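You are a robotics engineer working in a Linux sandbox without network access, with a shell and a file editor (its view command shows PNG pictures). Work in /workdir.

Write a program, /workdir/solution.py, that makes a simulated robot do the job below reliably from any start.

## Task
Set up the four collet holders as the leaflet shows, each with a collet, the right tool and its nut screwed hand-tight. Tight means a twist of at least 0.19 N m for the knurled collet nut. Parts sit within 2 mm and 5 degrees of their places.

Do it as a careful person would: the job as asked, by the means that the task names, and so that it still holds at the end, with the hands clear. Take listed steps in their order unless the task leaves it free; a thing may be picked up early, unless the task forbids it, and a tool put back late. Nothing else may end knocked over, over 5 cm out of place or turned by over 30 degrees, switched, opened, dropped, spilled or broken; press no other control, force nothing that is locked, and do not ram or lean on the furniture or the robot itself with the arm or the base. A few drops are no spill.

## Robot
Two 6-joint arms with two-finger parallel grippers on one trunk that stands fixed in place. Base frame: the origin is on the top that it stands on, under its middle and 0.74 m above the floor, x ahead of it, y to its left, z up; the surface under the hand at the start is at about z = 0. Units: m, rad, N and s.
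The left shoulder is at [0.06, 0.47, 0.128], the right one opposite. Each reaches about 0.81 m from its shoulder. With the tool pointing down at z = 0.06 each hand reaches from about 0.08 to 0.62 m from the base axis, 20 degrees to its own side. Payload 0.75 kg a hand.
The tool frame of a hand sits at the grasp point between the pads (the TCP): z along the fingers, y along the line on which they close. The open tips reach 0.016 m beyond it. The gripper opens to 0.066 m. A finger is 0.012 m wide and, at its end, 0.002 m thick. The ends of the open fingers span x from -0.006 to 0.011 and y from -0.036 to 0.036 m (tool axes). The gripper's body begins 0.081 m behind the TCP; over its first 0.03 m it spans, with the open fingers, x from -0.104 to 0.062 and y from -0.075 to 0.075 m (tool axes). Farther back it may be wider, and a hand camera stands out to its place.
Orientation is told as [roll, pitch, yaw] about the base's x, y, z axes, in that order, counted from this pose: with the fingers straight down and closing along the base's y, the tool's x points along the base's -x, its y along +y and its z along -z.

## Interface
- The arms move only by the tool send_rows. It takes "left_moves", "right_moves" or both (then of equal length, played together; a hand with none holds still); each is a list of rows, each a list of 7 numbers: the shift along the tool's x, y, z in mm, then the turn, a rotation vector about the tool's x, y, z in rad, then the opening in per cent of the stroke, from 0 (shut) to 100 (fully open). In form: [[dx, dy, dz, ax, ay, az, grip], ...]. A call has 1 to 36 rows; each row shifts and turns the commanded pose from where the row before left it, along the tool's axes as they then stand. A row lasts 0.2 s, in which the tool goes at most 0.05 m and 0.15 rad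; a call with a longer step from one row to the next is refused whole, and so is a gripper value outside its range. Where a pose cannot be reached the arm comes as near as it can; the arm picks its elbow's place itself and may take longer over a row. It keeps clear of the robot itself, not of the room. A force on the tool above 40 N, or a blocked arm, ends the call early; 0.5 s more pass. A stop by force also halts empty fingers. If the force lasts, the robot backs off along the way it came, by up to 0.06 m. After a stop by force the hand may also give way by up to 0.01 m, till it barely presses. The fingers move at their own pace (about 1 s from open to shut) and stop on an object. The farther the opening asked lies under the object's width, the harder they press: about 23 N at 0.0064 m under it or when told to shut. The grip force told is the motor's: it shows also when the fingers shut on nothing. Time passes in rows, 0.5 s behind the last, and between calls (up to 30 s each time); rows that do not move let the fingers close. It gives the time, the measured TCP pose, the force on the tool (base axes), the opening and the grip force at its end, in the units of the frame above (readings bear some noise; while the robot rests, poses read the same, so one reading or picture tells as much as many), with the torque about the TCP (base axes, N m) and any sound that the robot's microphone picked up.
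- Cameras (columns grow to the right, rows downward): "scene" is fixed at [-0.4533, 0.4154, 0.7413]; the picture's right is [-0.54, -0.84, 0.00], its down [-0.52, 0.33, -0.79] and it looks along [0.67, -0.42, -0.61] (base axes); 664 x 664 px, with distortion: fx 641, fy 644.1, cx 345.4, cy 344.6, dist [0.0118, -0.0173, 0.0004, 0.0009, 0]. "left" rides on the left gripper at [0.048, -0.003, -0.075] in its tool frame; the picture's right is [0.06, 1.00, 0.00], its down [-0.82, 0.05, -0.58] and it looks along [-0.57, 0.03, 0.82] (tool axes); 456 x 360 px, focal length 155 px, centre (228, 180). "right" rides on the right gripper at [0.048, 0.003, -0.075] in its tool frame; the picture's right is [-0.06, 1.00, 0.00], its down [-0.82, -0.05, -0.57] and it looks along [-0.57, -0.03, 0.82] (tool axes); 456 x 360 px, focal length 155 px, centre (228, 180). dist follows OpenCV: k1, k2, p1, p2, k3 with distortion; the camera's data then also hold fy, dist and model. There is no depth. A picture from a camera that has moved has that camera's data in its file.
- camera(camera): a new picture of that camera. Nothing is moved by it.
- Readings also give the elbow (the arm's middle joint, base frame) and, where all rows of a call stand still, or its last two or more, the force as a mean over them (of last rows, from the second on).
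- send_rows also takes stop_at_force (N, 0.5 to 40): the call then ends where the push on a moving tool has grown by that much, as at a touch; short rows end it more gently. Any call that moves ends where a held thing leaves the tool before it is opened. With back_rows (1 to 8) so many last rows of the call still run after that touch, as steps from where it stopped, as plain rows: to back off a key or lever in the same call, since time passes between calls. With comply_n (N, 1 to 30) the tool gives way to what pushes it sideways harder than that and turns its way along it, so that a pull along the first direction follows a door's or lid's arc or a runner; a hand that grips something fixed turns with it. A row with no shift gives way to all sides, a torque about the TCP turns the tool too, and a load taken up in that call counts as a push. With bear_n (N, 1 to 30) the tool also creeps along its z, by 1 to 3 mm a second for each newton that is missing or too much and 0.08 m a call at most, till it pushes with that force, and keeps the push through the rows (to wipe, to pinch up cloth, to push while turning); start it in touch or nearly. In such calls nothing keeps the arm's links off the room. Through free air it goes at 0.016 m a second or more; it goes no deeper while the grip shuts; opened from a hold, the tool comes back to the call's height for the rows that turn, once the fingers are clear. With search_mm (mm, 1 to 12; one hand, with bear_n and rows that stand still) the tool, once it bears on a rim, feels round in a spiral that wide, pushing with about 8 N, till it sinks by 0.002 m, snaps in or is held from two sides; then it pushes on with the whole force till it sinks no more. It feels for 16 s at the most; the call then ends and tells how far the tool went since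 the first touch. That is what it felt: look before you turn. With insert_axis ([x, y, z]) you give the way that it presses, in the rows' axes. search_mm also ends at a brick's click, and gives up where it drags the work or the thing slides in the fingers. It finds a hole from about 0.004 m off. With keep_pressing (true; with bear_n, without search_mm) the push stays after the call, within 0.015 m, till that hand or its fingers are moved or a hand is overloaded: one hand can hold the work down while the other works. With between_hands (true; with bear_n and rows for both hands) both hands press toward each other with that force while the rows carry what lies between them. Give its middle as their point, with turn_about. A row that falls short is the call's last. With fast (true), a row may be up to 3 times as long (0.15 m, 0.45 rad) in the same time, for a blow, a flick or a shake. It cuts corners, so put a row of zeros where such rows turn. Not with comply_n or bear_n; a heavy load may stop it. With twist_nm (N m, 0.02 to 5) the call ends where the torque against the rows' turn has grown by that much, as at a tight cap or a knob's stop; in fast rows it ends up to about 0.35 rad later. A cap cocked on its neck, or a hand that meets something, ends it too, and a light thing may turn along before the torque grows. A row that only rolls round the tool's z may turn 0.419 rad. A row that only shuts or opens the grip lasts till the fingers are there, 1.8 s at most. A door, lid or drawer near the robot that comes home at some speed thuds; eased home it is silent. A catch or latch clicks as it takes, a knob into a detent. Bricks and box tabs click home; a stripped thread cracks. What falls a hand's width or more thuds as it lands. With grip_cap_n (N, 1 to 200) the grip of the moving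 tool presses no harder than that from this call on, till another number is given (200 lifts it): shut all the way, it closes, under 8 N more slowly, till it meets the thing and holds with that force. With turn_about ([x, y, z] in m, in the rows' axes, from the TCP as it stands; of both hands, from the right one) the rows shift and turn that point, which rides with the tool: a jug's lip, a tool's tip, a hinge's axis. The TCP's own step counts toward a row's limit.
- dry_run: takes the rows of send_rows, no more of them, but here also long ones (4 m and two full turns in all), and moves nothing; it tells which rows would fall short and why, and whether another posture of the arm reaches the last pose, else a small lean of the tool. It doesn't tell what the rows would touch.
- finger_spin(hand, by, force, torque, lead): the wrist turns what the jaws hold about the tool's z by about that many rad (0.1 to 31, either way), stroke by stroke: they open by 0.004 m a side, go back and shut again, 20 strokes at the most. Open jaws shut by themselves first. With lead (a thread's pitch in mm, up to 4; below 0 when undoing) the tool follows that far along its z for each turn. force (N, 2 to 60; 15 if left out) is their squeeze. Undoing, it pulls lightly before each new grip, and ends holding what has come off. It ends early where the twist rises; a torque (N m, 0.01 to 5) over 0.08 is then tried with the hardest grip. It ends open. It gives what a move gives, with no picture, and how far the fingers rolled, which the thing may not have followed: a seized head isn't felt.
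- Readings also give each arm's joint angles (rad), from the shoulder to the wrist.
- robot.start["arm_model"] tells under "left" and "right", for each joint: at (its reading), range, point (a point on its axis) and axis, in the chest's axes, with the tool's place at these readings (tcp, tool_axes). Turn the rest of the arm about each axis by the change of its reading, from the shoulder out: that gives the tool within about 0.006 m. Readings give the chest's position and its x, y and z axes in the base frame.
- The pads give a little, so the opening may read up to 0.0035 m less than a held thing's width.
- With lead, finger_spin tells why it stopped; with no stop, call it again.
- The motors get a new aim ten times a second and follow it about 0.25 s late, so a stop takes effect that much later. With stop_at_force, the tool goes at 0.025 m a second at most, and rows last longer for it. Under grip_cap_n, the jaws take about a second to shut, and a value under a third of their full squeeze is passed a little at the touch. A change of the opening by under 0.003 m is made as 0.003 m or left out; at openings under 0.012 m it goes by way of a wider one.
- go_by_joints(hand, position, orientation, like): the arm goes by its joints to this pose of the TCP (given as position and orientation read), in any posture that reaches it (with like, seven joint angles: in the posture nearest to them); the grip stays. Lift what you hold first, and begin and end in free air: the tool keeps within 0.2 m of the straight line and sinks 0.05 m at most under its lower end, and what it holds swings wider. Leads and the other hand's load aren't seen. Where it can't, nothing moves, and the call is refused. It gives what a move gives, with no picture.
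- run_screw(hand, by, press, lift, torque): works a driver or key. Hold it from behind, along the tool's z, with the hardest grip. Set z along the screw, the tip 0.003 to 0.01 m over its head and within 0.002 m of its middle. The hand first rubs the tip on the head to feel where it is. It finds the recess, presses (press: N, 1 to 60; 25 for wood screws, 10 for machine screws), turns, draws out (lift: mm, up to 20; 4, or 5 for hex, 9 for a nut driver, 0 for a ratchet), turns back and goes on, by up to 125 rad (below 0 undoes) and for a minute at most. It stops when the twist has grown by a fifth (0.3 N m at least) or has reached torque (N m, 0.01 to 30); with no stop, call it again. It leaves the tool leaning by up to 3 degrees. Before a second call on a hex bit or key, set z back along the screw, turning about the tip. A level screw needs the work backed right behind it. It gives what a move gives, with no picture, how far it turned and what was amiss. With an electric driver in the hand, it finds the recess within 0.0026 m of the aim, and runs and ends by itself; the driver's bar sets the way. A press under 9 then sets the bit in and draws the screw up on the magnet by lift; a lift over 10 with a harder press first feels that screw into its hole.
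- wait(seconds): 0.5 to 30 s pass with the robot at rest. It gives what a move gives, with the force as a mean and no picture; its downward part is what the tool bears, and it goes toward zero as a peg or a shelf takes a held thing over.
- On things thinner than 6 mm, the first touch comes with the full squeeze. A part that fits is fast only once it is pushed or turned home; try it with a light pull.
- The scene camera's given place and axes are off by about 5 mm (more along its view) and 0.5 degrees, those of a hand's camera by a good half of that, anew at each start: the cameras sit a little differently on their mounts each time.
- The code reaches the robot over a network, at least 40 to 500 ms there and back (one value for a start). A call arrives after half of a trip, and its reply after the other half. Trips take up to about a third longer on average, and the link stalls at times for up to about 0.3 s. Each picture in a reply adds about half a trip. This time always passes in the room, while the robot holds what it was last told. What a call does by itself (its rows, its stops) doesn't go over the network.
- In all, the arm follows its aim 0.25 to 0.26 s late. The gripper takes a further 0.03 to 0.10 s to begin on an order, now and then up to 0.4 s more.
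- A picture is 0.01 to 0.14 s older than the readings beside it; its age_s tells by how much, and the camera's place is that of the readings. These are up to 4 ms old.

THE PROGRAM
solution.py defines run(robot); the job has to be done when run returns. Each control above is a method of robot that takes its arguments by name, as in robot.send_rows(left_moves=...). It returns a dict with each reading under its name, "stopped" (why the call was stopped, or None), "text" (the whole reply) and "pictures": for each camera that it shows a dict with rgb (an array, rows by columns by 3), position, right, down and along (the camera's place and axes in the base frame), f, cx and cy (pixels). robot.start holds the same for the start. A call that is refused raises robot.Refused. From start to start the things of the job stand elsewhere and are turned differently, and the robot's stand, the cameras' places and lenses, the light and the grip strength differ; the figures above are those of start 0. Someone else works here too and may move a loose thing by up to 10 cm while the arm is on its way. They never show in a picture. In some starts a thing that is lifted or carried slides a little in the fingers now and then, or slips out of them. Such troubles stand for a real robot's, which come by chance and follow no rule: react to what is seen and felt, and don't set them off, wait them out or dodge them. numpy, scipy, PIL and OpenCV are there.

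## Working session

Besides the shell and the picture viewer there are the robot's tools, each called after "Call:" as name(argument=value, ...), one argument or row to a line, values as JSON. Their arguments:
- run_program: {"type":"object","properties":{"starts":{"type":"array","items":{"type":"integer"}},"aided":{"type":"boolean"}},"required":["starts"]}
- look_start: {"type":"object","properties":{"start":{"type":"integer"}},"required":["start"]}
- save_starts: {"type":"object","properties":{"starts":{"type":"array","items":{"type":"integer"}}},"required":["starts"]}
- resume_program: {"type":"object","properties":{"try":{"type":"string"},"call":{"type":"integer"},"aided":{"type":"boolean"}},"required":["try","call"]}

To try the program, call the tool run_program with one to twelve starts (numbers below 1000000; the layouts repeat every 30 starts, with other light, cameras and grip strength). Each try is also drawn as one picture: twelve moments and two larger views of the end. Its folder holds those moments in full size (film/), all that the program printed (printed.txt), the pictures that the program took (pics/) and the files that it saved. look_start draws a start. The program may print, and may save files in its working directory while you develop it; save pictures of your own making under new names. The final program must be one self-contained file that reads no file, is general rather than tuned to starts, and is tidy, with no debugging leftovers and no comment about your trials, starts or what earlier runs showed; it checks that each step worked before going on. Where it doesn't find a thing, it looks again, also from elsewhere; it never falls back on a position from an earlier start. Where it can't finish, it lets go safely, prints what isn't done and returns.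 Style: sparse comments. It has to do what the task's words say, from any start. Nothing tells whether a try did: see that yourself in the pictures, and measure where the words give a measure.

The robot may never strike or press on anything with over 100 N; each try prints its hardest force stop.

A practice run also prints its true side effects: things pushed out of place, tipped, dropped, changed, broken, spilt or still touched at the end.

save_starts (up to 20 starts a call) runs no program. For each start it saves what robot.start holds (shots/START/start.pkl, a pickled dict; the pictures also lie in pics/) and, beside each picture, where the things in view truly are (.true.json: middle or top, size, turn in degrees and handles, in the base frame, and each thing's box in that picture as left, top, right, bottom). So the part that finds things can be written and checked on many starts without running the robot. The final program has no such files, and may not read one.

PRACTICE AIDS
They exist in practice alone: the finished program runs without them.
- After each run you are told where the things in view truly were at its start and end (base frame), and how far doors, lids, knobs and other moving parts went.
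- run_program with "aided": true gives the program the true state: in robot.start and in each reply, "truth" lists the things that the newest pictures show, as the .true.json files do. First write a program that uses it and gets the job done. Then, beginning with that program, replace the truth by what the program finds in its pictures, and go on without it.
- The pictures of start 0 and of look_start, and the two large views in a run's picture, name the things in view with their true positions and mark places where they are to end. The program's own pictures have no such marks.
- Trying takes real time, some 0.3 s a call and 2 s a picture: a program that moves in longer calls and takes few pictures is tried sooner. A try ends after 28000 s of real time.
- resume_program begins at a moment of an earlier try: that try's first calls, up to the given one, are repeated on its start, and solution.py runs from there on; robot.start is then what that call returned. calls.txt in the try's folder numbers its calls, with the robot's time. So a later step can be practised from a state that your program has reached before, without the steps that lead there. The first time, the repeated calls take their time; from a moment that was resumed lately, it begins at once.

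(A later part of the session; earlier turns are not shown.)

```bash
cd /workdir && cat dev/p1*.py
```

```text
"""Sets up the four collet holders: collets first, then tools, then nuts, as on the leaflet."""
from collections import namedtuple
from contextlib import suppress
from copy import copy
from functools import partial
from itertools import permutations, product

import cv2
import numpy as np
from numpy.linalg import norm
from scipy.spatial import cKDTree
from scipy.spatial.transform import Rotation

MM = 0.001
DEG = np.pi / 180
UP = np.array([0.0, 0.0, 1.0])

RACK = (0.0332, 0.160, 0.035)       # half width, half length, height
PITCH = 0.080
FLANGE_R, FLANGE_Z = 0.025, 0.0472
NOSE_R, MOUTH_R, NOSE_Z = 0.0152, 0.0126, 0.0771

COLLET_BLOCK, TOOL_BLOCK = 0.020, 0.032     # heights
BLOCK_HALF, BLOCK_HOLES = 0.0495, np.array(list(product((-0.027, 0.027), (-0.027, 0.027), [0])))
LEAFLET_HALF, LEAFLET_TOP = 0.210, np.array([0.141, 0, 0.265])

# A part's frame is at the middle of its foot. profile: (radius, height) in mm; hold: where it is gripped;
# seat: the height of its foot in a holder; taper: how much it slopes when it lies; colour: relative to the bench.
Kind = namedtuple("Kind", "name radius height hold seat profile taper colour")
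COLLET = Kind("collet", 0.0125, 0.034, 0.028, 0.055, ((8.7, 0), (12.3, 25), (12.4, 30), (9.5, 34)), 8, None)
NUT = Kind("nut", 0.021, 0.024, 0.012, 0.068, ((20, 0), (21, 1), (21, 21), (18, 24)), 0, None)
TOOLS = (Kind("silver spot drill", 0.006, 0.072, 0.052, 0.047, ((6, 0), (6, 67), (0.5, 72)), 0, (0.7, 0.81, 1.05)),
         Kind("gold twist drill", 0.006, 0.085, 0.058, 0.047, ((6, 0), (6, 82), (0.5, 85)), 0, (0.67, 0.62, 0.35)),
         Kind("brown countersink", 0.006, 0.073, 0.052, 0.047, ((6, 0), (6, 55), (8, 58), (8, 65), (0.5, 73)), 2,
              (0.5, 0.33, 0.3)),
         Kind("black reamer", 0.006, 0.081, 0.058, 0.047, ((6, 0), (6, 49), (4, 52), (4.8, 64), (4.8, 81)), 0,
              (0.22, 0.31, 0.52)))                  # for T1 to T4
KINDS = (COLLET, *TOOLS, NUT)
BLOCK_COLOUR, BENCH_COLOUR = (0.36, 0.68, 1.29), (1, 1, 1)

UPRIGHT, LYING, INVERTED = range(3)
ANY, BRIGHTER, DARKER, WARMER, COLDER = range(5)    # how the outer side of an edge differs


# ---------------------------------------------------------------- geometry

def turn(vector):
    return cv2.Rodrigues(np.asarray(vector, float))[0]


def turn_of(matrix):
    return Rotation.from_matrix(matrix).as_rotvec()


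def unit(vector):
    return vector / (norm(vector, axis=-1, keepdims=True) + 1e-12)


def cross(a, b):
    return a[..., [1, 2, 0]] * b[..., [2, 0, 1]] - a[..., [2, 0, 1]] * b[..., [1, 2, 0]]


def level(point, z=0.0):
    return np.array([point[0], point[1], z])


def heading(angle):
    return np.array([np.cos(angle), np.sin(angle), 0.0])


def bearing(vector):
    return np.arctan2(vector[1], vector[0])


def wrap(angle):
    return (angle + np.pi) % (2 * np.pi) - np.pi


class Pose:
    def __init__(self, p, R):
        self.p, self.R = np.asarray(p, float), np.asarray(R, float)

    def __matmul__(self, other):
        return Pose(self.out(other.p), self.R @ other.R)

    def out(self, points):
        return points @ self.R.T + self.p

    def into(self, points):
        return (points - self.p) @ self.R

    def inverse(self):
        return Pose(-self.p @ self.R, self.R.T)

    def moved(self, step, pivot=None):
        """Shifted by the step's first three numbers and turned by its last three."""
        R, pivot = turn(step[3:]), self.p if pivot is None else pivot
        return Pose(pivot + R @ (self.p - pivot) + step[:3], R @ self.R)

    def shifted(self, step):
        return Pose(self.p + step, self.R)

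    def step_to(self, other):
        return np.r_[other.p - self.p, turn_of(other.R @ self.R.T)]


def attitude(yaw, lean=0.0):
    """Hand axes with the camera facing along yaw and the fingers swung that way by lean."""
    return turn([0, 0, yaw]) @ turn([0, -lean, 0]) @ np.diag([-1.0, 1.0, -1.0])


def standing(x, y, yaw=0.0, z=0.0):
    return Pose([x, y, z], turn([0, 0, yaw]))


def tilt_of(kind, posture):
    return (0, 90 - kind.taper, 180)[posture] * DEG


def resting(kind, tilt, frame):
    """The pose of a part on the level surface of a frame, with its middle over the origin and tilted along x."""
    R = turn([0, tilt, 0])
    lowest = min(z * np.cos(tilt) - radius * np.sin(tilt) for radius, z in kind.profile) * MM
    return frame @ Pose(-level(R[:, 2] * kind.height / 2, lowest), R)


# ---------------------------------------------------------------- outlines
# An outline has a row for each sample: point (3), tangent (3), weight, contrast.
# Tangents run anticlockwise as seen, so that the outer side is on their right.

def samples(points, tangents, weight, contrast):
    out = np.empty((len(points), 8))
    out[:, :3], out[:, 3:6], out[:, 6], out[:, 7] = points, tangents, weight, contrast
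    return out


def segment(a, b, count, weight=1.0, contrast=ANY):
    a, b = np.asarray(a, float), np.asarray(b, float)
    return samples(a + (b - a) * (np.arange(count)[:, None] + 0.5) / count, unit(b - a), weight, contrast)


def ring(centre, radius, count, weight=1.0, contrast=ANY):
    angle = np.arange(count) * 2 * np.pi / count
    x, y, z = np.cos(angle), np.sin(angle), np.zeros(count)
    return samples(centre + radius * np.c_[x, y, z], np.c_[-y, x, z], weight, contrast)


def facing(outline, eye):
    """Cosine between a level outline's outer side and the way to the eye."""
    return (cross(outline[:, 3:6], UP) * unit(eye - outline[:, :3])).sum(1)


def box_outline(half_x, half_y, height, eye, gap):
    corners = np.array([[half_x, half_y, 0], [-half_x, half_y, 0], [-half_x, -half_y, 0], [half_x, -half_y, 0]])
    lines = []
    for a, b in zip(corners, np.roll(corners, -1, 0)):
        seen = cross(b - a, UP) @ (eye - a) > 0
        count = round(norm(b - a) / gap)
        lines.append(segment(a, b, count, 0.6 * seen, WARMER))
        lines.append(segment(a + height * UP, b + height * UP, count, 1.0 - seen, WARMER))
    return np.vstack(lines)


def hide(outline, eye, posts):
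    """Drops what lies behind upright cylinders, given as (centre, radius, bottom, top)."""
    points = outline[:, :3]
    sight = eye - points
    rise = np.where(abs(sight[:, 2]) < 1e-6, 1e-6, sight[:, 2])
    for centre, radius, bottom, top in posts:
        ends = np.sort(np.clip((np.array([[bottom], [top]]) - points[:, 2]) / rise, 0, 1), 0)
        offset = centre[:2] - points[:, :2]
        t = np.clip((offset * sight[:, :2]).sum(1) / ((sight[:, :2] ** 2).sum(1) + 1e-12), *ends)
        outline[(ends[1] > 0.004) & (norm(t[:, None] * sight[:, :2] - offset, axis=1) < radius), 6] = 0
    return outline


def holder_place(index):
    return np.array([0.0, (1.5 - index) * PITCH, 0.0])


def rack_outline(eye, loads=(None,) * 4):
    """In the rack's frame; loads gives the cylinders that stand on each holder."""
    lines, posts = [box_outline(*RACK, eye, 0.006)], []
    for index, load in enumerate(loads):
        place = holder_place(index)
        lines.append(ring(place + FLANGE_Z * UP, FLANGE_R, 40, 1.0, DARKER))
        lines.append(ring(place + NOSE_Z * UP, NOSE_R, 32, 0.7, DARKER))
        lines.append(ring(place + NOSE_Z * UP, MOUTH_R, 32, 0.0 if load else 1.0, BRIGHTER))
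        posts += [(place, FLANGE_R + MM, RACK[2], FLANGE_Z), (place, NOSE_R + MM, FLANGE_Z, NOSE_Z)]
        posts += [(place, *cylinder) for cylinder in load or ()]
    return hide(np.vstack(lines), eye, posts)


def block_outline(height, eye):
    radius = 0.0068 if height == TOOL_BLOCK else 0.0112
    holes = [ring(hole + height * UP, radius, 16, 0.3, BRIGHTER) for hole in BLOCK_HOLES]
    return np.vstack([box_outline(BLOCK_HALF, BLOCK_HALF, height, eye, 0.004), *holes])


def part_outline(kind, posture, eye):
    """Of a standing collet or nut, in a frame on the surface under it."""
    top, upright = kind.height * UP, posture == UPRIGHT
    if kind is COLLET:
        shoulder = ring(top - 3 * MM * upright * UP, (12.4 if upright else 8.7) * MM, 32, 0.5)
        shoulder[:, 6] *= facing(shoulder, eye) > -0.45
        return np.vstack([ring(top - MM * upright * UP, 6.1 * MM, 24, 1.0, BRIGHTER), shoulder])
    rim, foot = ring(top - 2 * MM * UP, 20.7 * MM, 48, 1.0, BRIGHTER), ring(MM * UP, 20.7 * MM, 48, 0.3, BRIGHTER)
    rim[:, 6] *= np.where(facing(rim, eye) < 0, 1, 0.3)
    foot[:, 6] *= facing(foot, eye) > 0.1
    return np.vstack([ring(top, (10 if upright else 15.5) * MM, 28), rim, foot])


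def column(radius, bottom, top, gap=0.005):
    """Points on the wall of an upright cylinder."""
    circle = ring(np.zeros(3), radius, max(6, int(2 * np.pi * radius / gap)))[:, :3]
    return np.vstack([circle + z * UP for z in np.linspace(bottom, top, int((top - bottom) / gap) + 2)])


def sheet(corner, across, along, gap):
    """Points on a parallelogram."""
    u, v = np.meshgrid(*(np.linspace(0, 1, int(norm(side) / gap) + 2) for side in (across, along)))
    return corner + np.outer(u, across) + np.outer(v, along)


def box(half_x, half_y, height):
    """Points on the top and along the foot of a box."""
    top = sheet([-half_x, -half_y, height], [2 * half_x, 0, 0], [0, 2 * half_y, 0], 0.004)
    return np.vstack([top, box_outline(half_x, half_y, 0, UP, 0.004)[:, :3]])


# A finger's inner face (two corners on its far edge, one at the near tip) and its outer edge.
FINGER = np.array([[-9.3, 0, -40], [-0.6, 0, 16], [7, 0, 16], [7, 10.2, 16], [15.6, 28.3, -26]]) * MM


def finger_corners(width, side):
    return (FINGER + [0, width / 2, 0]) * [1, side, 1]


def finger_outline(width):
    lines = []
    for side in (1, -1):
        root, far, near, edge, back = finger_corners(width, side)
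        for a, b, count in (((root + 2 * far) / 3, far, 14), (far, near, 8), (edge, (edge + back) / 2, 20)):
            lines.append(segment(*[a, b][::-side], count, 1.0, BRIGHTER))
    return np.vstack(lines)


# ---------------------------------------------------------------- pictures

def lookup(image, pixels):
    flat = pixels.reshape(-1, 2).astype(np.float32)
    count = len(flat)
    flat = np.resize(flat, (count // 1024 + 1, 1024, 2))
    values = cv2.remap(image, flat, None, cv2.INTER_LINEAR)
    return values.reshape(-1, *image.shape[2:])[:count].reshape(*pixels.shape[:-1], *image.shape[2:])


class Picture:
    """A hand camera's picture, with its colours taken relative to the bench top."""

    def __init__(self, data, width):
        self.f, self.centre = data["f"], np.array([data["cx"], data["cy"]]) - 0.5
        self.width = width
        rgb = cv2.GaussianBlur(data["rgb"].astype(np.float32), (0, 0), 0.5) + 4
        wood = (rgb[..., 0] > 1.3 * rgb[..., 2]) & (rgb[..., 0] > rgb[..., 1]) & (rgb[..., 1] > 70)
        self.colour = rgb / (np.median(rgb[wood], 0) if wood.sum() > 500 else np.float32([200, 155, 110]))
        self.light = self.colour.mean(2)
        self.cold = (self.colour[..., 2] - self.colour[..., 0]) / (self.colour[..., 2] + self.colour[..., 0])
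        self.free = np.zeros(rgb.shape[:2], np.float32)
        self.free[2:-2, 2:-2] = 1
        self.pose = None

    def pixels(self, points):
        return points[..., :2] / np.maximum(points[..., 2:], 0.005) * self.f + self.centre

    def project(self, points):
        return self.pixels(self.pose.into(points))

    def on_plane(self, pixels, z):
        flat = (pixels - self.centre) / self.f
        rays = np.concatenate([flat, np.ones_like(flat[..., :1])], -1) @ self.pose.R.T
        return self.pose.p + rays * (z - self.pose.p[2]) / np.minimum(rays[..., 2:], -1e-3)

    def mask_fingers(self, mount):
        mask = np.zeros(self.free.shape, np.uint8)
        for side in (1, -1):
            root, far, near, edge, back = self.pixels(mount.into(finger_corners(self.width, side)))
            root = far + 4 * (root - far)
            tip = (near + edge) / 2 - [0, 2]
            rim = [self.centre[0] + side * 400, back[1] - 14 + side * 400 * mount.R[0, 0]]
            shape = np.array([root, far, near, tip, edge, back, back - [0, 6], rim, [rim[0], root[1]]])
            cv2.fillPoly(mask, [np.round(shape * 16).astype(np.int32)], 1, shift=4)
        self.free[cv2.dilate(mask, np.ones((5, 5), np.uint8)) > 0] = 0

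    def cover(self, points):
        """Marks what is hidden by the hull of some points, given in camera axes."""
        pixels = np.round(self.pixels(points[points[:, 2] > 0.02])).astype(np.int32)
        if len(pixels):
            cv2.fillConvexPoly(self.free, cv2.convexHull(pixels), 0)

    def sample(self, image, points):
        """The image's values at some places, and whether these are in view."""
        pixels = self.project(points)
        return lookup(image, pixels), lookup(self.free, pixels) > 0.99

    def trace(self, outline, frame):
        """Pixels and outward normals of an outline whose frame is given in camera axes."""
        points = frame.out(outline[:, :3])
        pixels = self.pixels(points)
        along = unit(self.pixels(points + 1e-4 * outline[:, 3:6] @ frame.R.T) - pixels)
        return pixels, np.c_[-along[:, 1], along[:, 0]]

    def contrast(self, pixels, normals, kind, reach):
        step = lookup(self.colour, pixels + reach * normals) - lookup(self.colour, pixels - reach * normals)
        lighter, warmer = step.sum(-1), step[..., 0] - step[..., 2]
        right = np.choose(kind.astype(int), [1.0, lighter, -lighter, warmer, -warmer]) > 0
        return np.sqrt((step ** 2).sum(-1) / 3) * right * (lookup(self.free, pixels) > 0.99)

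    def edges(self, pixels, normals, kind, window):
        """Distance along each normal to the likeliest edge, and that edge's clearness."""
        offsets = np.arange(-2.5 * window - 0.5, 2.5 * window + 0.6, 0.25)
        profile = self.contrast(pixels[:, None] + offsets[:, None] * normals[:, None], normals[:, None],
                                kind[:, None], 0.6)
        before, middle, after = profile[:, :-2], profile[:, 1:-1], profile[:, 2:]
        peaks = middle * ((middle >= before) & (middle > after) & (before > 0) & (after > 0))
        best = (np.minimum(peaks, 0.3) * np.exp(-0.5 * (offsets[1:-1] / window) ** 2)).argmax(1)
        a, b, c, peak = (values[np.arange(len(best)), best] for values in (before, middle, after, peaks))
        shift = np.clip((a - c) / (2 * (a - 2 * b + c) - 1e-9), -0.5, 0.5)
        return offsets[best + 1] + 0.25 * shift, np.clip((peak - 0.025) / 0.1, 0, 1)


class Fit:
    """Fits model(x) -> (outline, its frame in camera axes) to a picture; x starts at 0 with covariance prior."""

    def __init__(self, picture, model, prior, tries=3, noise=1.0):
        self.picture, self.model, self.noise = picture, model, noise
        self.prior = np.diag(np.square(prior)) if np.ndim(prior) == 1 else prior
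        results = [self.refine(x) for x in self.seeds(tries)]
        _, self.score, self.seen, self.x, self.information = max(results, key=lambda result: result[0])

    def linearise(self, x):
        outline, frame = self.model(x)
        pixels, normals = self.picture.trace(outline, frame)
        slopes = []
        for step in np.eye(len(x)) * 1e-5:
            other, frame = self.model(x + step)
            slopes.append((self.picture.pixels(frame.out(other[:, :3])) - pixels) * 1e5)
        keep = (outline[:, 6] > 0) & (abs(pixels - self.picture.centre) < self.picture.centre + 15).all(1)
        return outline[keep], pixels[keep], normals[keep], np.stack(slopes, -1)[keep]

    def seeds(self, count):
        """Best places on a grid over the three directions in which the outline is least certain."""
        start = np.zeros(len(self.prior))
        outline, pixels, normals, slopes = self.linearise(start)
        if len(outline) < 8:
            return [start]
        root = np.linalg.cholesky(self.prior)
        across = np.einsum("ni,nij->nj", normals, slopes) @ root
        _, spans, modes = np.linalg.svd(across / np.sqrt(len(across)), full_matrices=False)
        spans, modes = spans[:3], modes[:3]
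        gap = max(0.8, (np.prod(np.maximum(5.5 * spans, 1)) / 3000) ** (1 / len(spans)))
        axes = [np.arange(-n, n + 1) * gap / max(span, 1e-9) for span in spans for n in [int(2.8 * span / gap)]]
        grid = np.stack(np.meshgrid(*axes), -1).reshape(-1, len(axes))
        grid = grid[norm(grid, axis=1) < 3.3]
        places = grid @ modes @ root.T
        some = slice(None, None, len(outline) // 160 + 1)
        moved = pixels[some] + np.einsum("nij,kj->kni", slopes[some], places)
        strength = self.picture.contrast(moved, normals[some], outline[some, 7], max(1.0, 0.7 * gap))
        score = np.minimum(strength, 0.3) @ outline[some, 6] * (1 - 0.01 * (grid ** 2).sum(1))
        chosen = []
        while len(chosen) < count and score.max() > 0:
            best = score.argmax()
            chosen.append(places[best])
            score[norm((grid - grid[best]) * spans, axis=1) < 1.9 * gap] = 0
        return chosen or [start]

    def refine(self, x):
        stiffness = np.linalg.inv(self.prior)
        for window in (2.2, 1.8, 1.4, 1.1, 0.9, 0.8):
            outline, pixels, normals, slopes = self.linearise(x)
            if len(outline) < 8:
                return -np.inf, 0.0, 0.0, x, 0 * stiffness
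            miss, clear = self.picture.edges(pixels, normals, outline[:, 7], window)
            across = np.einsum("ni,nij->nj", normals, slopes)
            step = np.zeros(len(x))
            for _ in range(3):
                weight = outline[:, 6] * clear / (1 + ((miss - across @ step) / (0.7 * window)) ** 2)
                information = across.T @ (across * weight[:, None]) / self.noise ** 2
                step = np.linalg.solve(information + stiffness,
                                       across.T @ (weight * miss) / self.noise ** 2 - stiffness @ x)
            x = x + step
        seen = outline[:, 6] @ (lookup(self.picture.free, pixels) > 0.99)
        support = outline[:, 6] @ (clear * np.exp(-0.5 * ((miss - across @ step) / 0.7) ** 2))
        return support - 0.5 * x @ stiffness @ x, support / (seen + 1e-9), seen, x, information

    def spread(self):
        return np.sqrt(np.diag(np.linalg.inv(self.information + np.linalg.inv(self.prior))))


def given_pose(data):
    axes = np.c_[data["right"], data["down"], data["along"]]
    return Pose(data["position"], Rotation.from_matrix(axes).as_matrix())
```

```bash
cd /workdir && cat dev/p2*.py
```

```text
from p1 import *  #DEV


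# ---------------------------------------------------------------- calibration

JOINTS = [0, 1, 3, 4, 5, 6]
# Expected errors of an arm: joint zeros, foot, link lengths, hand's offset and turn, what is left at one place.
ARM_ERRORS = np.r_[np.array([1, 1.5, 1.5, 3, 3, 3]) * DEG, [6 * MM] * 3, [3 * MM] * 2, [2 * MM] * 3, [0.5 * DEG] * 3,
                   [1 * MM] * 3, [0.25 * DEG] * 3]


def skew(v):
    return np.array([[0, -v[2], v[1]], [v[2], 0, -v[0]], [-v[1], v[0], 0]])


class Chain:
    """An arm's kinematics, as read or with given errors."""

    def __init__(self, start, side):
        model, chest = start["arm_model"][side], np.array(start["chest position"])
        self.zero = np.array(model["at"])[JOINTS]
        self.range = np.array(model["range"])[JOINTS]
        self.points = np.array(model["point"])[JOINTS] + chest
        self.axes = unit(np.array(model["axis"], float)[JOINTS])
        self.tool = Pose(model["tcp"] + chest, Rotation.from_matrix(np.transpose(model["tool_axes"])).as_matrix())

    def forward(self, q, error=np.zeros(len(ARM_ERRORS))):
        """The hand's pose, its slopes by the errors (the first six are also those by the joints), and the joints."""
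        link, points, axes = Pose(np.zeros(3), np.eye(3)), np.empty((6, 3)), np.empty((6, 3))
        for i, angle in enumerate(q + error[:6] - self.zero):
            points[i], axes[i] = link.out(self.points[i]), link.R @ self.axes[i]
            R = turn(self.axes[i] * angle)
            link = link @ Pose(self.points[i] - R @ self.points[i], R)
        hand = link @ self.tool
        slopes = np.zeros((6, len(error)))
        slopes[:, :6] = np.c_[cross(axes, hand.p - points), axes].T
        slopes[:3, 6:9] = np.eye(3)
        slopes[:3, 9:11] = unit(points[[2, 4]] - points[[1, 2]]).T
        slopes[:3, 11:14] = slopes[3:, 14:17] = hand.R
        slopes[:, 17:] = np.eye(6)
        return hand.moved(slopes[:, 6:] @ error[6:]), slopes, points

    def inverse(self, goal, q, error=np.zeros(len(ARM_ERRORS))):
        """Joint angles for a pose, or None where it is out of reach."""
        for _ in range(25):
            hand, slopes, _ = self.forward(q, error)
            miss, J = hand.step_to(goal), slopes[:, :6]
            if abs(miss).max() < 2e-6:
                return q
            step = np.linalg.solve(J.T @ J + 1e-6 * np.eye(6), J.T @ miss)
            q = q + step * min(1, 0.5 / abs(step).max())
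        return None


class Calibration:
    """Kalman filter over the rack's place and both arms' errors, fed by sightings of the rack."""

    def __init__(self):
        count = len(ARM_ERRORS)
        self.parts = {"left": slice(3, 3 + count), "right": slice(3 + count, 3 + 2 * count)}
        self.x = np.r_[0.3, np.zeros(2 + 2 * count)]
        self.P = np.diag(np.r_[0.3, 0.3, 1.0, ARM_ERRORS, ARM_ERRORS] ** 2)
        self.seen_from = {}

    def rack(self):
        return standing(*self.x[:3])

    def error(self, side):
        return self.x[self.parts[side]]

    def wander(self, side, hand):
        """Forgets the part of the error that belongs to the place of the last sighting."""
        step = self.seen_from.get(side, hand).step_to(hand)
        kept = np.exp(-0.02 - norm(step[:3]) / 0.15 - norm(step[3:]))
        local = np.arange(-6, 0) + self.parts[side].stop
        self.x[local] *= kept
        self.P[local] *= kept
        self.P[:, local] *= kept
        self.P[local, local] += (1 - kept ** 2) * ARM_ERRORS[-6:] ** 2
        self.seen_from[side] = hand

    def sight(self, side, hand, slopes):
        """How the rack seems to shift and turn, seen from the hand, with each state."""
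        lever = np.eye(6)
        lever[:3, 3:] = skew(hand.p - self.rack().p)
        H = np.zeros((6, len(self.x)))
        H[[0, 1, 5], [0, 1, 2]] = 1
        H[:, self.parts[side]] = -lever @ slopes
        return H

    def update(self, H, surprise, noise):
        gain = np.linalg.solve(H @ self.P @ H.T + noise, H @ self.P).T
        self.x = self.x + gain @ surprise
        rest = np.eye(len(self.x)) - gain @ H
        self.P = rest @ self.P @ rest.T + gain @ noise @ gain.T


# ---------------------------------------------------------------- finding things

def lattice(centre, half, gap):
    """A level square of points; rows run along x, columns along y."""
    steps = np.arange(-round(half / gap), round(half / gap) + 1) * gap
    return centre + np.stack(np.broadcast_arrays(steps[:, None], steps, 0), -1)


def mosaic(pictures, feature, points):
    """A feature's mean over the pictures that show each point, else 0."""
    total, count = 0, 1e-3
    for picture in pictures:
        values, seen = picture.sample(feature(picture).astype(np.float32), points)
        weight = seen * unit(picture.pose.p - points)[..., 2] ** 3
        total, count = total + values * weight, count + weight
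    return total / count


def match(image, template):
    return cv2.filter2D(image.astype(np.float32), -1, template.astype(np.float32), borderType=cv2.BORDER_CONSTANT)


def best_match(points, layers, templates, half, yaws):
    """Score and frame where templates(x, y), one for each layer, agree best with the layers."""
    cells = lattice(np.zeros(3), half, points[1, 0, 0] - points[0, 0, 0])
    best = (-np.inf, None)
    for yaw in yaws:
        patterns = templates(*(cells @ turn([0, 0, yaw]))[..., :2].transpose(2, 0, 1))
        score = sum(map(match, layers, patterns)) / sum(abs(pattern).sum() for pattern in patterns)
        if score.max() > best[0]:
            best = (score.max(), standing(*points.reshape(-1, 3)[score.argmax(), :2], yaw))
    return best


def steel(picture):
    return (picture.cold > 0.12) & (picture.cold < 0.5)


def guess_rack(picture):
    """The likeliest frame of the rack: a grey-blue bar with four bright holders on it."""
    def templates(x, y):
        inside = (abs(x) < RACK[0]) & (abs(y) < RACK[1])
        around = (abs(x) < RACK[0] + 0.025) & (abs(y) < RACK[1] + 0.025) & ~inside
        holders = np.hypot(x, abs(abs(y) - PITCH) - PITCH / 2) < 0.022
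        return inside - 0.7 * around, 2.0 * holders - 0.8 * inside

    points = lattice([0.3, 0, RACK[2]], 0.38, 0.004)
    bar = mosaic([picture], lambda view: steel(view) * 2 - 1, points)
    shine = mosaic([picture], lambda view: steel(view) * np.clip(4 * view.light - 3, -1, 1), points + 0.02 * UP)
    return best_match(points, (bar, shine), templates, 0.2, np.arange(-45, 46, 3) * DEG)[1]


def guess_leaflet(pictures):
    """The frame of the leaflet's lower edge, where white paper meets the bench; x points behind it."""
    def templates(x, y):
        paper = (x > 0) & (x < 0.02) & (abs(y) < LEAFLET_HALF)
        bench = (abs(x + 0.005) < 0.015) & (abs(y) < LEAFLET_HALF + 0.04) & ~paper
        return [paper - 0.7 * bench]

    def white(view):
        return steel(view) * np.clip(4 * view.light - 3, 0, 1) * 2 - 1

    points = lattice([0.35, 0, 0], 0.5, 0.005)
    score, frame = best_match(points, [mosaic(pictures, white, points)], templates, 0.26, np.arange(-50, 51, 2) * DEG)
    return frame if score > 0.4 else None


def guess_blocks(pictures):
    """Frames of the blue squares."""
    def templates(x, y):
        reach = np.maximum(abs(x), abs(y))
        return [1.5 * (reach < BLOCK_HALF) - 0.5 * (reach < BLOCK_HALF + 0.02)]

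    points = lattice([0.25, 0, 0.026], 0.6, 0.004)
    blue, found = mosaic(pictures, lambda view: (view.cold > 0.47) * 2 - 1, points), []
    for _ in range(2):
        score, frame = best_match(points, [blue], templates, 0.1, np.arange(-45, 45, 5) * DEG)
        if score > 0.3:
            found.append(frame)
            blue[norm(points - frame.p, axis=-1) < 0.085] = -1
    return found


def guess_lying(pictures, kind, centre, half, gap):
    """Score and frame of the likeliest place where a part lies on the bench; x runs from its foot to its top."""
    radii, heights = np.transpose(kind.profile) * MM
    warm = kind in TOOLS and kind.colour[0] > kind.colour[2]
    shown = 1.0 if kind is NUT else 0.75            # bright flanks mirror the bench

    def templates(x, y):
        beyond = np.maximum(abs(y) - shown * np.interp(x + kind.height / 2, heights, radii), abs(x) - kind.height / 2)
        inside = np.clip(0.5 - beyond / gap, 0, 1)
        around = (1 - inside) * (beyond < 0.008)
        return [inside / inside.sum() - around / around.sum()]

    def tint(view):
        return np.clip((-view.cold if warm else view.cold) / 0.06 - 1.5, -1, 1)

    points = lattice(level(centre, 1.3 * kind.radius), half, gap)
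    yaws = np.arange(0, 2 * np.pi, 50 * gap)
    return best_match(points, [mosaic(pictures, tint, points)], templates, kind.height / 2 + kind.radius + 0.008, yaws)


def tip_ahead(picture, kind, frame):
    """Whether a lying tool's tip is along the frame's x: the flutes make that half uneven and narrower."""
    count = round(kind.height / 2 / MM) - 4
    strip = frame.out(lattice(np.zeros(3), count * MM, MM)[:, count - 7:count + 8])
    shades = cv2.blur(np.log(picture.sample(picture.colour, strip[:, 3:-3])[0]), (1, 3))
    change = ((shades[3:] - shades[:-3]) ** 2).mean((1, 2))
    width = np.minimum(abs(picture.sample(picture.cold, strip)[0]), 0.2).sum(1)
    return change[count + 2:].mean() / change[:count - 4].mean() > (width[-17:].sum() / width[:17].sum()) ** 4


def bore_is_wide(picture, frame):
    """Whether a standing nut has its threaded end up, where it has no top face round the hole."""
    inner, outer = (np.log(picture.sample(picture.colour, frame.out(ring(NUT.height * UP, radius, 24)[:, :3]))[0])
                    for radius in (0.0127, 0.017))
    return norm(inner - np.median(outer, 0), axis=1).mean() > 0.65


def tip_colour(pictures, hole):
    """The colour of what stands in a hole of the tool block, or None where no picture shows it from above."""
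    points = level(hole) + column(0.003, 0.062, 0.074, 0.003)
    views = [picture.sample(picture.colour, points) for picture in pictures if unit(picture.pose.p - hole)[2] > 0.8]
    colours = [colour for colour, seen in views if seen.all()]
    return np.median(np.vstack(colours), 0) if colours else None


def colour_gap(colour, other):
    ratio = np.log(colour / other)
    return np.hypot(2 * norm(ratio - ratio.mean()), ratio.mean())


def spots(picture, kind, z):
    """Places on a level where a round thing as large as the kind stands out, with their strengths."""
    gap = 0.002
    points = lattice(level(picture.pose.p, z), min(0.32, 1.3 * picture.pose.p[2]), gap)
    if kind is NUT:
        feature = np.clip((0.75 - picture.light) / 0.25, 0, 1) * (picture.cold < 0.45)
    else:
        feature = np.clip(np.minimum(picture.cold - 0.02, 0.5 - picture.cold) / 0.1, 0, 1)
    values, seen = picture.sample(feature.astype(np.float32), points)
    values = np.where(seen, values, 0.5)
    cells = lattice(np.zeros(3), kind.radius + 0.018, gap)
    reach = norm(cells, axis=-1)
    core = (reach < 0.9 * kind.radius) & (reach > 0.45 * kind.radius)
    belt = (reach > kind.radius + 0.007) & (reach < kind.radius + 0.017)
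    sector = np.round(np.arctan2(cells[..., 0], cells[..., 1]) / (np.pi / 4)) % 8
    around = np.sort([match(values, part / part.sum()) for part in (belt & (sector == k) for k in range(8))], 0)
    strength = match(values * seen, core / core.sum()) - around[3:6].mean(0) - 0.2 * around[6:].mean(0)
    peaks = (strength > 0.45) & (strength == cv2.dilate(strength, np.ones((13, 13), np.uint8)))
    peaks[:16] = peaks[-16:] = peaks[:, :16] = peaks[:, -16:] = False
    return zip(points[peaks], strength[peaks])


SLIDES = np.arange(-12, 32, 0.25) * MM
ACROSS, ALONG = np.meshgrid(np.linspace(-1, 1, 11), np.linspace(-1, 1.4, 13))


def tip_patches(picture, kind, seen, slides):
    """Log colours round the tip of a tool whose pose is given in camera axes, with the tool slid down."""
    centres = seen.out((kind.height - 0.7 * kind.radius - slides[:, None, None, None]) * UP)
    rays = unit(centres)
    up = unit(seen.R[:, 2] - rays * (rays @ seen.R[:, 2])[..., None])
    points = centres + kind.radius * (ACROSS[..., None] * cross(rays, up) + ALONG[..., None] * up)
    return np.log(lookup(picture.colour, picture.pixels(points)) + 0.03)


def likeness(tip, patches):
    """How much each patch is like a tool's tip, in colour and in its edges."""
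    def correlation(a, b):
        return unit(b.reshape(len(b), -1)) @ unit(a.ravel())

    change = (patches - tip)[:, np.hypot(ACROSS, np.maximum(ALONG, 0)) < 0.85]
    shading = np.clip(np.median(change, 1, keepdims=True).mean(-1, keepdims=True), -0.3, 0.3)
    unlike = sum(np.minimum(abs(change - offset).mean(-1), 0.4).mean(-1) for offset in (0, shading))
    a, b = np.diff(tip, axis=0)[:, 1:-1], np.diff(patches, axis=1)[:, :, 1:-1]
    c, d = (np.minimum(norm(edges, axis=-1), 0.3) for edges in (a, b))
    return (0.45 * correlation(a.clip(-0.25, 0.25), b.clip(-0.25, 0.25))
            + 0.3 * correlation(c - c.mean(), d - d.mean((1, 2), keepdims=True)) - unlike)
```

```bash
cd /workdir && cat dev/p3.py
```

```text
from p2 import *  #DEV


# ---------------------------------------------------------------- arms

STROKE, TIP = 0.066, 0.016
PAD = np.array([2.5, 0, 9]) * MM                    # where parts are held, in the hand's frame
PLAY = np.array([2.5, 11, 4.5, 2, 2, 2]) * 0.001    # half of each joint's dead band
STICKY = np.array([0.1, 0.08, 0.01, 0.002, 0.002, 0.002])    # how much each joint is spared in small moves
REACH, WRIST = 0.592, 0.200


class Trouble(Exception):
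    """A step did not work."""


def straight(a, b, gap=0.036):
    step = a.step_to(b)
    count = int(max(norm(step[:3]) / gap, norm(step[3:]) / 0.125)) + 1
    return [a.moved(step * (k + 1) / count) for k in range(count)]


class Arm:
    """Moves one hand to true poses, allowing for the arm's errors and the play in its joints."""

    def __init__(self, robot, side, calibration):
        self.robot, self.side, self.calibration = robot, side, calibration
        self.sign = 1 if side == "left" else -1
        self.chain = Chain(robot.start, side)
        self.shoulder = self.chain.points[1]
        self.screwing = np.sign(self.chain.axes[5] @ self.chain.tool.R[:, 2]) * np.eye(6)[5]
        self.note(robot.start)
        self.aim, self.slack, self.opening = self.q, np.zeros(6), self.width
        self.given_mount = self.chain.forward(self.q)[0].inverse() @ given_pose(robot.start["pictures"][side])
        self.mount, self.mount_fits = self.given_mount, []
        self.part = self.gripped = self.tip = None
        self.slide = 0.0

    def note(self, reply):
        self.q = np.array(reply[self.side + "_joint angles"])[JOINTS]
        self.width = reply[self.side + "_gripper_width"]
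        self.lift = reply[self.side + "_ft_force"][2]
        self.twist = reply[self.side + "_wrist_torque"][2]

    @property
    def pose(self):
        return self.chain.forward(self.q, self.calibration.error(self.side))[0]

    @property
    def wrist(self):
        """The last joint's angle, which grows as the hand screws in."""
        return self.q @ self.screwing

    @property
    def held(self):
        """The held part's pose in the hand."""
        return self.gripped @ standing(0, 0, z=-self.slide)

    @property
    def point(self):
        """The held part's foot, or else the pads, in the hand's frame."""
        return self.held.p if self.part else PAD

    def holds(self):
        return self.part is not None and self.width > 0.005

    def polar(self, hand):
        """A pose as bearing and distance from the shoulder, height, and yaw from that bearing, roll and pitch."""
        out = hand.p - self.shoulder
        yaw, roll, pitch = Rotation.from_matrix(hand.R @ attitude(0)).as_euler("ZXY")
        return np.array([bearing(out), norm(out[:2]), hand.p[2], wrap(yaw - bearing(out)), roll, pitch])

    def from_polar(self, angle, distance, z, yaw, roll, pitch):
        R = turn([0, 0, angle + yaw]) @ turn([roll, 0, 0]) @ attitude(0, -pitch)
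        return Pose(level(self.shoulder, z) + distance * heading(angle), R)

    def headroom(self, hand):
        """How far the hand could rise from a pose before the arm is stretched out."""
        wrist = hand.p - WRIST * hand.R[:, 2] - self.shoulder
        spare = REACH ** 2 - wrist[0] ** 2 - wrist[1] ** 2
        return np.sqrt(spare) - wrist[2] if spare > 0 else -1.0

    def above(self, hand, height):
        return hand.shifted(min(height, self.headroom(hand)) * UP)

    def joints_along(self, poses):
        path, q = [], self.q
        for pose in poses:
            q = self.chain.inverse(pose, q, self.calibration.error(self.side))
            if q is None or (q < self.chain.range[:, 0] + 0.03).any() or (q > self.chain.range[:, 1] - 0.03).any():
                return None
            path.append(q)
        return path

    def commands(self, path):
        """Joint commands for a path, each with the side of the dead band that it leans on."""
        sag, slack, commands = self.aim - self.q - self.slack, self.slack, []
        for before, q in zip([self.q] + path, path):
            slack = np.clip(slack + 6 * (q - before), -PLAY, PLAY)
            commands.append((q + sag + slack, slack))
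        return commands

    def rows(self, aims):
        hands = [self.chain.forward(aim)[0] for aim in [self.aim] + aims]
        steps = [a.inverse() @ b for a, b in zip(hands, hands[1:])]
        grip = min(100.0, 100 * self.opening / STROKE)
        return [[*(step.p / MM).tolist(), *turn_of(step.R).tolist(), grip] for step in steps]

    def can_follow(self, poses):
        path = self.joints_along(poses)
        if path is None:
            return False
        aims = [aim for aim, _ in self.commands(path)][::-(len(path) // 30 + 1)][::-1]
        try:
            return "every row is in reach" in self.robot.dry_run(**{self.side + "_moves": self.rows(aims)})
        except self.robot.Refused:
            return False

    def can_reach(self, goal, rise):
        """Whether the hand can come down to a pose from that far above it, whatever lies between."""
        a, b = self.polar(self.pose), self.polar(goal.shifted(rise * UP))
        poses = [self.from_polar(*(a + (b - a) * share)) for share in np.linspace(0.1, 1, 10)]
        poses = [self.above(pose, np.clip(0.2 - pose.p[2], 0, 0.15)) for pose in poses]
        return self.can_follow(poses + straight(poses[-1], goal, 0.05))

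    def send(self, rows, aim, slack):
        try:
            reply = self.robot.send_rows(**{self.side + "_moves": rows})
        except self.robot.Refused as refusal:
            raise Trouble(f"a move was refused: {refusal}") from refusal
        MOVES.append((self.side, self.aim, self.q, [aim], np.array(reply[self.side + "_joint angles"])[JOINTS], CTX["robot"].n, reply[self.side + "_ft_force"], self.opening))  #DEV
        self.note(reply)
        self.aim, self.slack = aim, slack
        lag = self.chain.forward(self.q)[0].step_to(self.chain.forward(aim)[0])
        if reply["stopped"] or norm(lag[:3]) > 0.04 or norm(lag[3:]) > 0.15:
            self.aim, self.slack = self.q, np.zeros(6)
            raise Trouble(reply["stopped"] or "the arm fell short")
        if self.part and not self.holds():
            raise Trouble(f"the {self.part.kind.name} slipped out")

    def play(self, commands):
        for first in range(0, len(commands), 36):
            some = commands[first:first + 36]
            self.send(self.rows([aim for aim, _ in some]), *some[-1])

    def follow(self, poses):
        path = self.joints_along(poses)
        if path is None:
            raise Trouble("a pose is out of reach")
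        self.play(self.commands(path))

    def move(self, goal, gap=0.02):
        self.follow(straight(self.pose, goal, gap))

    def rise(self, height, gap=0.02):
        self.move(self.pose.shifted(min(height, self.headroom(self.pose) + 0.01) * UP), gap)

    def miss(self, goal):
        hand = self.pose
        return np.r_[goal.out(self.point) - hand.out(self.point), turn_of(goal.R @ hand.R.T)]

    def nudge(self, goal):
        """A small move, made mostly by the elbow and wrist, as the shoulder sticks and jumps."""
        hand, slopes, _ = self.chain.forward(self.q, self.calibration.error(self.side))
        J, weight = slopes[:, :6], np.array([1, 1, 0.5, 0.05, 0.05, 0.05])
        J[:3] += cross(J[3:].T, hand.R @ self.point).T
        step = np.linalg.lstsq(np.vstack([J * weight[:, None], np.diag(STICKY)]),
                               np.r_[self.miss(goal) * weight, np.zeros(6)], rcond=None)[0]
        self.play(self.commands([self.q + step]))

    def settle(self, goal, within=0.7 * MM):
        for _ in range(6):
            miss = self.miss(goal)
            if norm(miss[:3]) > 5 * MM or norm(miss[3:]) > 1.5 * DEG:
                self.move(goal)
            elif norm(miss[:3] * [1, 1, 0.4]) > within:
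                self.nudge(goal)
            else:
                break

    def lower(self, over, mouth, end):
        """Lowers the point along over(height), gently near the mouth, to the end or a touch; gives its height."""
        z, push = self.pose.out(self.point)[2], 0.0
        while z > end + 1.5 * MM and push < (0.004 if self.lift > 7.5 else 0.01):
            step = min(z - end, 0.003 if abs(z - mouth - MM) < 0.007 else np.clip(z - mouth - 0.005, 0.008, 0.012))
            goal = over(z - step) if z > mouth + MM else self.pose.shifted(-step * UP)
            if step < 0.004:
                self.nudge(goal)
            else:
                self.move(goal, 0.02 if z > mouth else 0.004)
            before, z = z, self.pose.out(self.point)[2]
            push = max(0.0, push + step - (before - z))
            log("   lower z %.1f push %.1f" % (z * 1000, push * 1000), "off", -self.miss(over(z))[:2] * 1000, "tilt", self.miss(over(z))[3:5] / DEG)  #DEV
        if z > end + 1.5 * MM:
            self.move(self.pose.shifted(0.5 * push * UP))
        return z

    def roll(self, angle, sink=0.0):
        """Turns the wrist alone; screwing in is positive."""
        count = int(abs(angle) / 0.41) + 1
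        hand = self.chain.forward(self.aim)[0] @ Pose(sink * UP, turn(angle * UP))
        aim = self.chain.inverse(hand, self.aim + angle * self.screwing)
        row = [0, 0, sink / MM / count, 0, 0, angle / count, 100 * self.opening / STROKE]
        self.send([[float(value) for value in row]] * count, self.aim if aim is None else aim, self.slack)

    def grip(self, opening):
        self.opening = opening
        self.play([(self.aim, self.slack)])

    def strain(self, enough):
        """Twists what is gripped in small steps; gives the highest twist."""
        peak = 0.0
        for _ in range(7):
            self.roll(0.035)
            peak = max(peak, self.twist)
            if peak >= enough:
                break
        return peak

    def take(self, part, planned, picture):
        """Notes how a part sits in the fingers that have just shut on it, which centre it between them."""
        seen = self.pose.inverse() @ part.pose
        at = planned.into(PAD)[2]
        R = turn(cross(planned.R[:, 2], unit(seen.R[:, 2] * [1, 0, 1]))) @ planned.R
        self.part, self.gripped, self.slide = part, Pose(seen.out(at * UP) * [1, 0, 1] - at * R[:, 2], R), 0.0
        log("held", (self.gripped.p - planned.p) * 1000, "y %.1f" % (seen.out(at * UP)[1] * 1000), "w", self.width)  #DEV
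        if part.kind in TOOLS:
            self.tip = tip_patches(picture, part.kind, self.mount.inverse() @ self.gripped, np.zeros(1))[0]

    def release(self, opening, rise):
        self.part = None
        self.grip(opening)
        self.rise(rise)

    def check_hold(self, picture):
        """Measures how far a tool or an upright nut has slid down in the fingers."""
        kind, seen, slide = self.part.kind, self.mount.inverse() @ self.gripped, self.slide
        if kind in TOOLS:
            score = likeness(self.tip, tip_patches(picture, kind, seen, SLIDES))
            slide = SLIDES[(score + 0.08 * (abs(SLIDES - slide) < 2 * MM)).argmax()]
            log("HOLD", kind.name, "%.1f" % (slide * 1000), "score %.2f" % score.max())  #DEV
        elif kind is NUT and self.part.posture == UPRIGHT:
            def model(x):
                frame = seen @ standing(0, 0, z=-self.slide - x[0])
                return part_outline(NUT, UPRIGHT, frame.inverse().p), frame

            fit = Fit(picture, model, [6 * MM])
            slide += fit.x[0] * (fit.score > 0.45)
            log("HOLD nut %.1f" % (1000 * (self.slide + fit.x[0])), "score %.2f" % fit.score)  #DEV
        if abs(slide - self.slide) > 2 * MM:
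            log("SLID", kind.name, "%.1f" % (slide * 1000))  #DEV
            self.slide = slide

    def look(self):
        picture = Picture(self.robot.camera(camera=self.side)["pictures"][self.side], self.width)
        if self.width > 0.06 and len(self.mount_fits) < 5:
            fit = Fit(picture, lambda x: (finger_outline(self.width), self.given_mount.moved(x).inverse()),
                      [2 * MM] * 3 + [0.25 * DEG] * 3, noise=0.5)
            if fit.score > 0.6:
                self.mount_fits.append(fit.x)
                self.mount = self.given_mount.moved(np.median(self.mount_fits, 0))
        picture.mask_fingers(self.mount)
        picture.arm, picture.q = self, self.q
        self.calibration.wander(self.side, self.pose)
        self.place(picture)
        keep(self, picture)  #DEV
        return picture

    def place(self, picture):
        """Gives a picture its pose by the present calibration; returns how that shifts the rack in it."""
        hand, slopes, _ = self.chain.forward(picture.q, self.calibration.error(self.side))
        picture.pose = hand @ self.mount
        return self.calibration.sight(self.side, hand, slopes)

    def sight_rack(self, picture, loads, tries=3):
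        """Improves the calibration from the rack in a picture; tells whether it was seen well."""
        H = self.place(picture)
        rack, camera, prior = self.calibration.rack(), picture.pose.inverse(), H @ self.calibration.P @ H.T

        def model(x):
            frame = camera @ rack.moved(x)
            return rack_outline(frame.inverse().p, loads), frame

        fit = Fit(picture, model, prior, tries)
        trace("rack", picture, fit)  #DEV
        if fit.score < 0.4 or fit.seen < 50:
            return False
        spread = np.linalg.inv(fit.information + np.eye(6))
        self.calibration.update(H, fit.x + spread @ np.linalg.solve(prior, fit.x), 4 * spread)
        self.place(picture)
        return True

    def find_rack(self, picture, loads):
        state, guess = self.calibration, guess_rack(picture)
        kept, yaw = (state.x.copy(), state.P.copy()), bearing(guess.R[:, 0])
        if state.P[0, 0] > 0.05 ** 2:
            state.x[:3] = guess.p[0], guess.p[1], yaw
        across = np.zeros((3, 6))
        across[:2, :3], across[2, 5] = np.linalg.svd([guess.p - picture.pose.p])[2][1:], 1
        state.update(across @ self.place(picture), across @ state.rack().step_to(guess),
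                     np.diag([0.008, 0.008, 2.5 * DEG]) ** 2)
        if self.sight_rack(picture, loads, tries=8):
            return True
        state.x, state.P = kept
        return False
```

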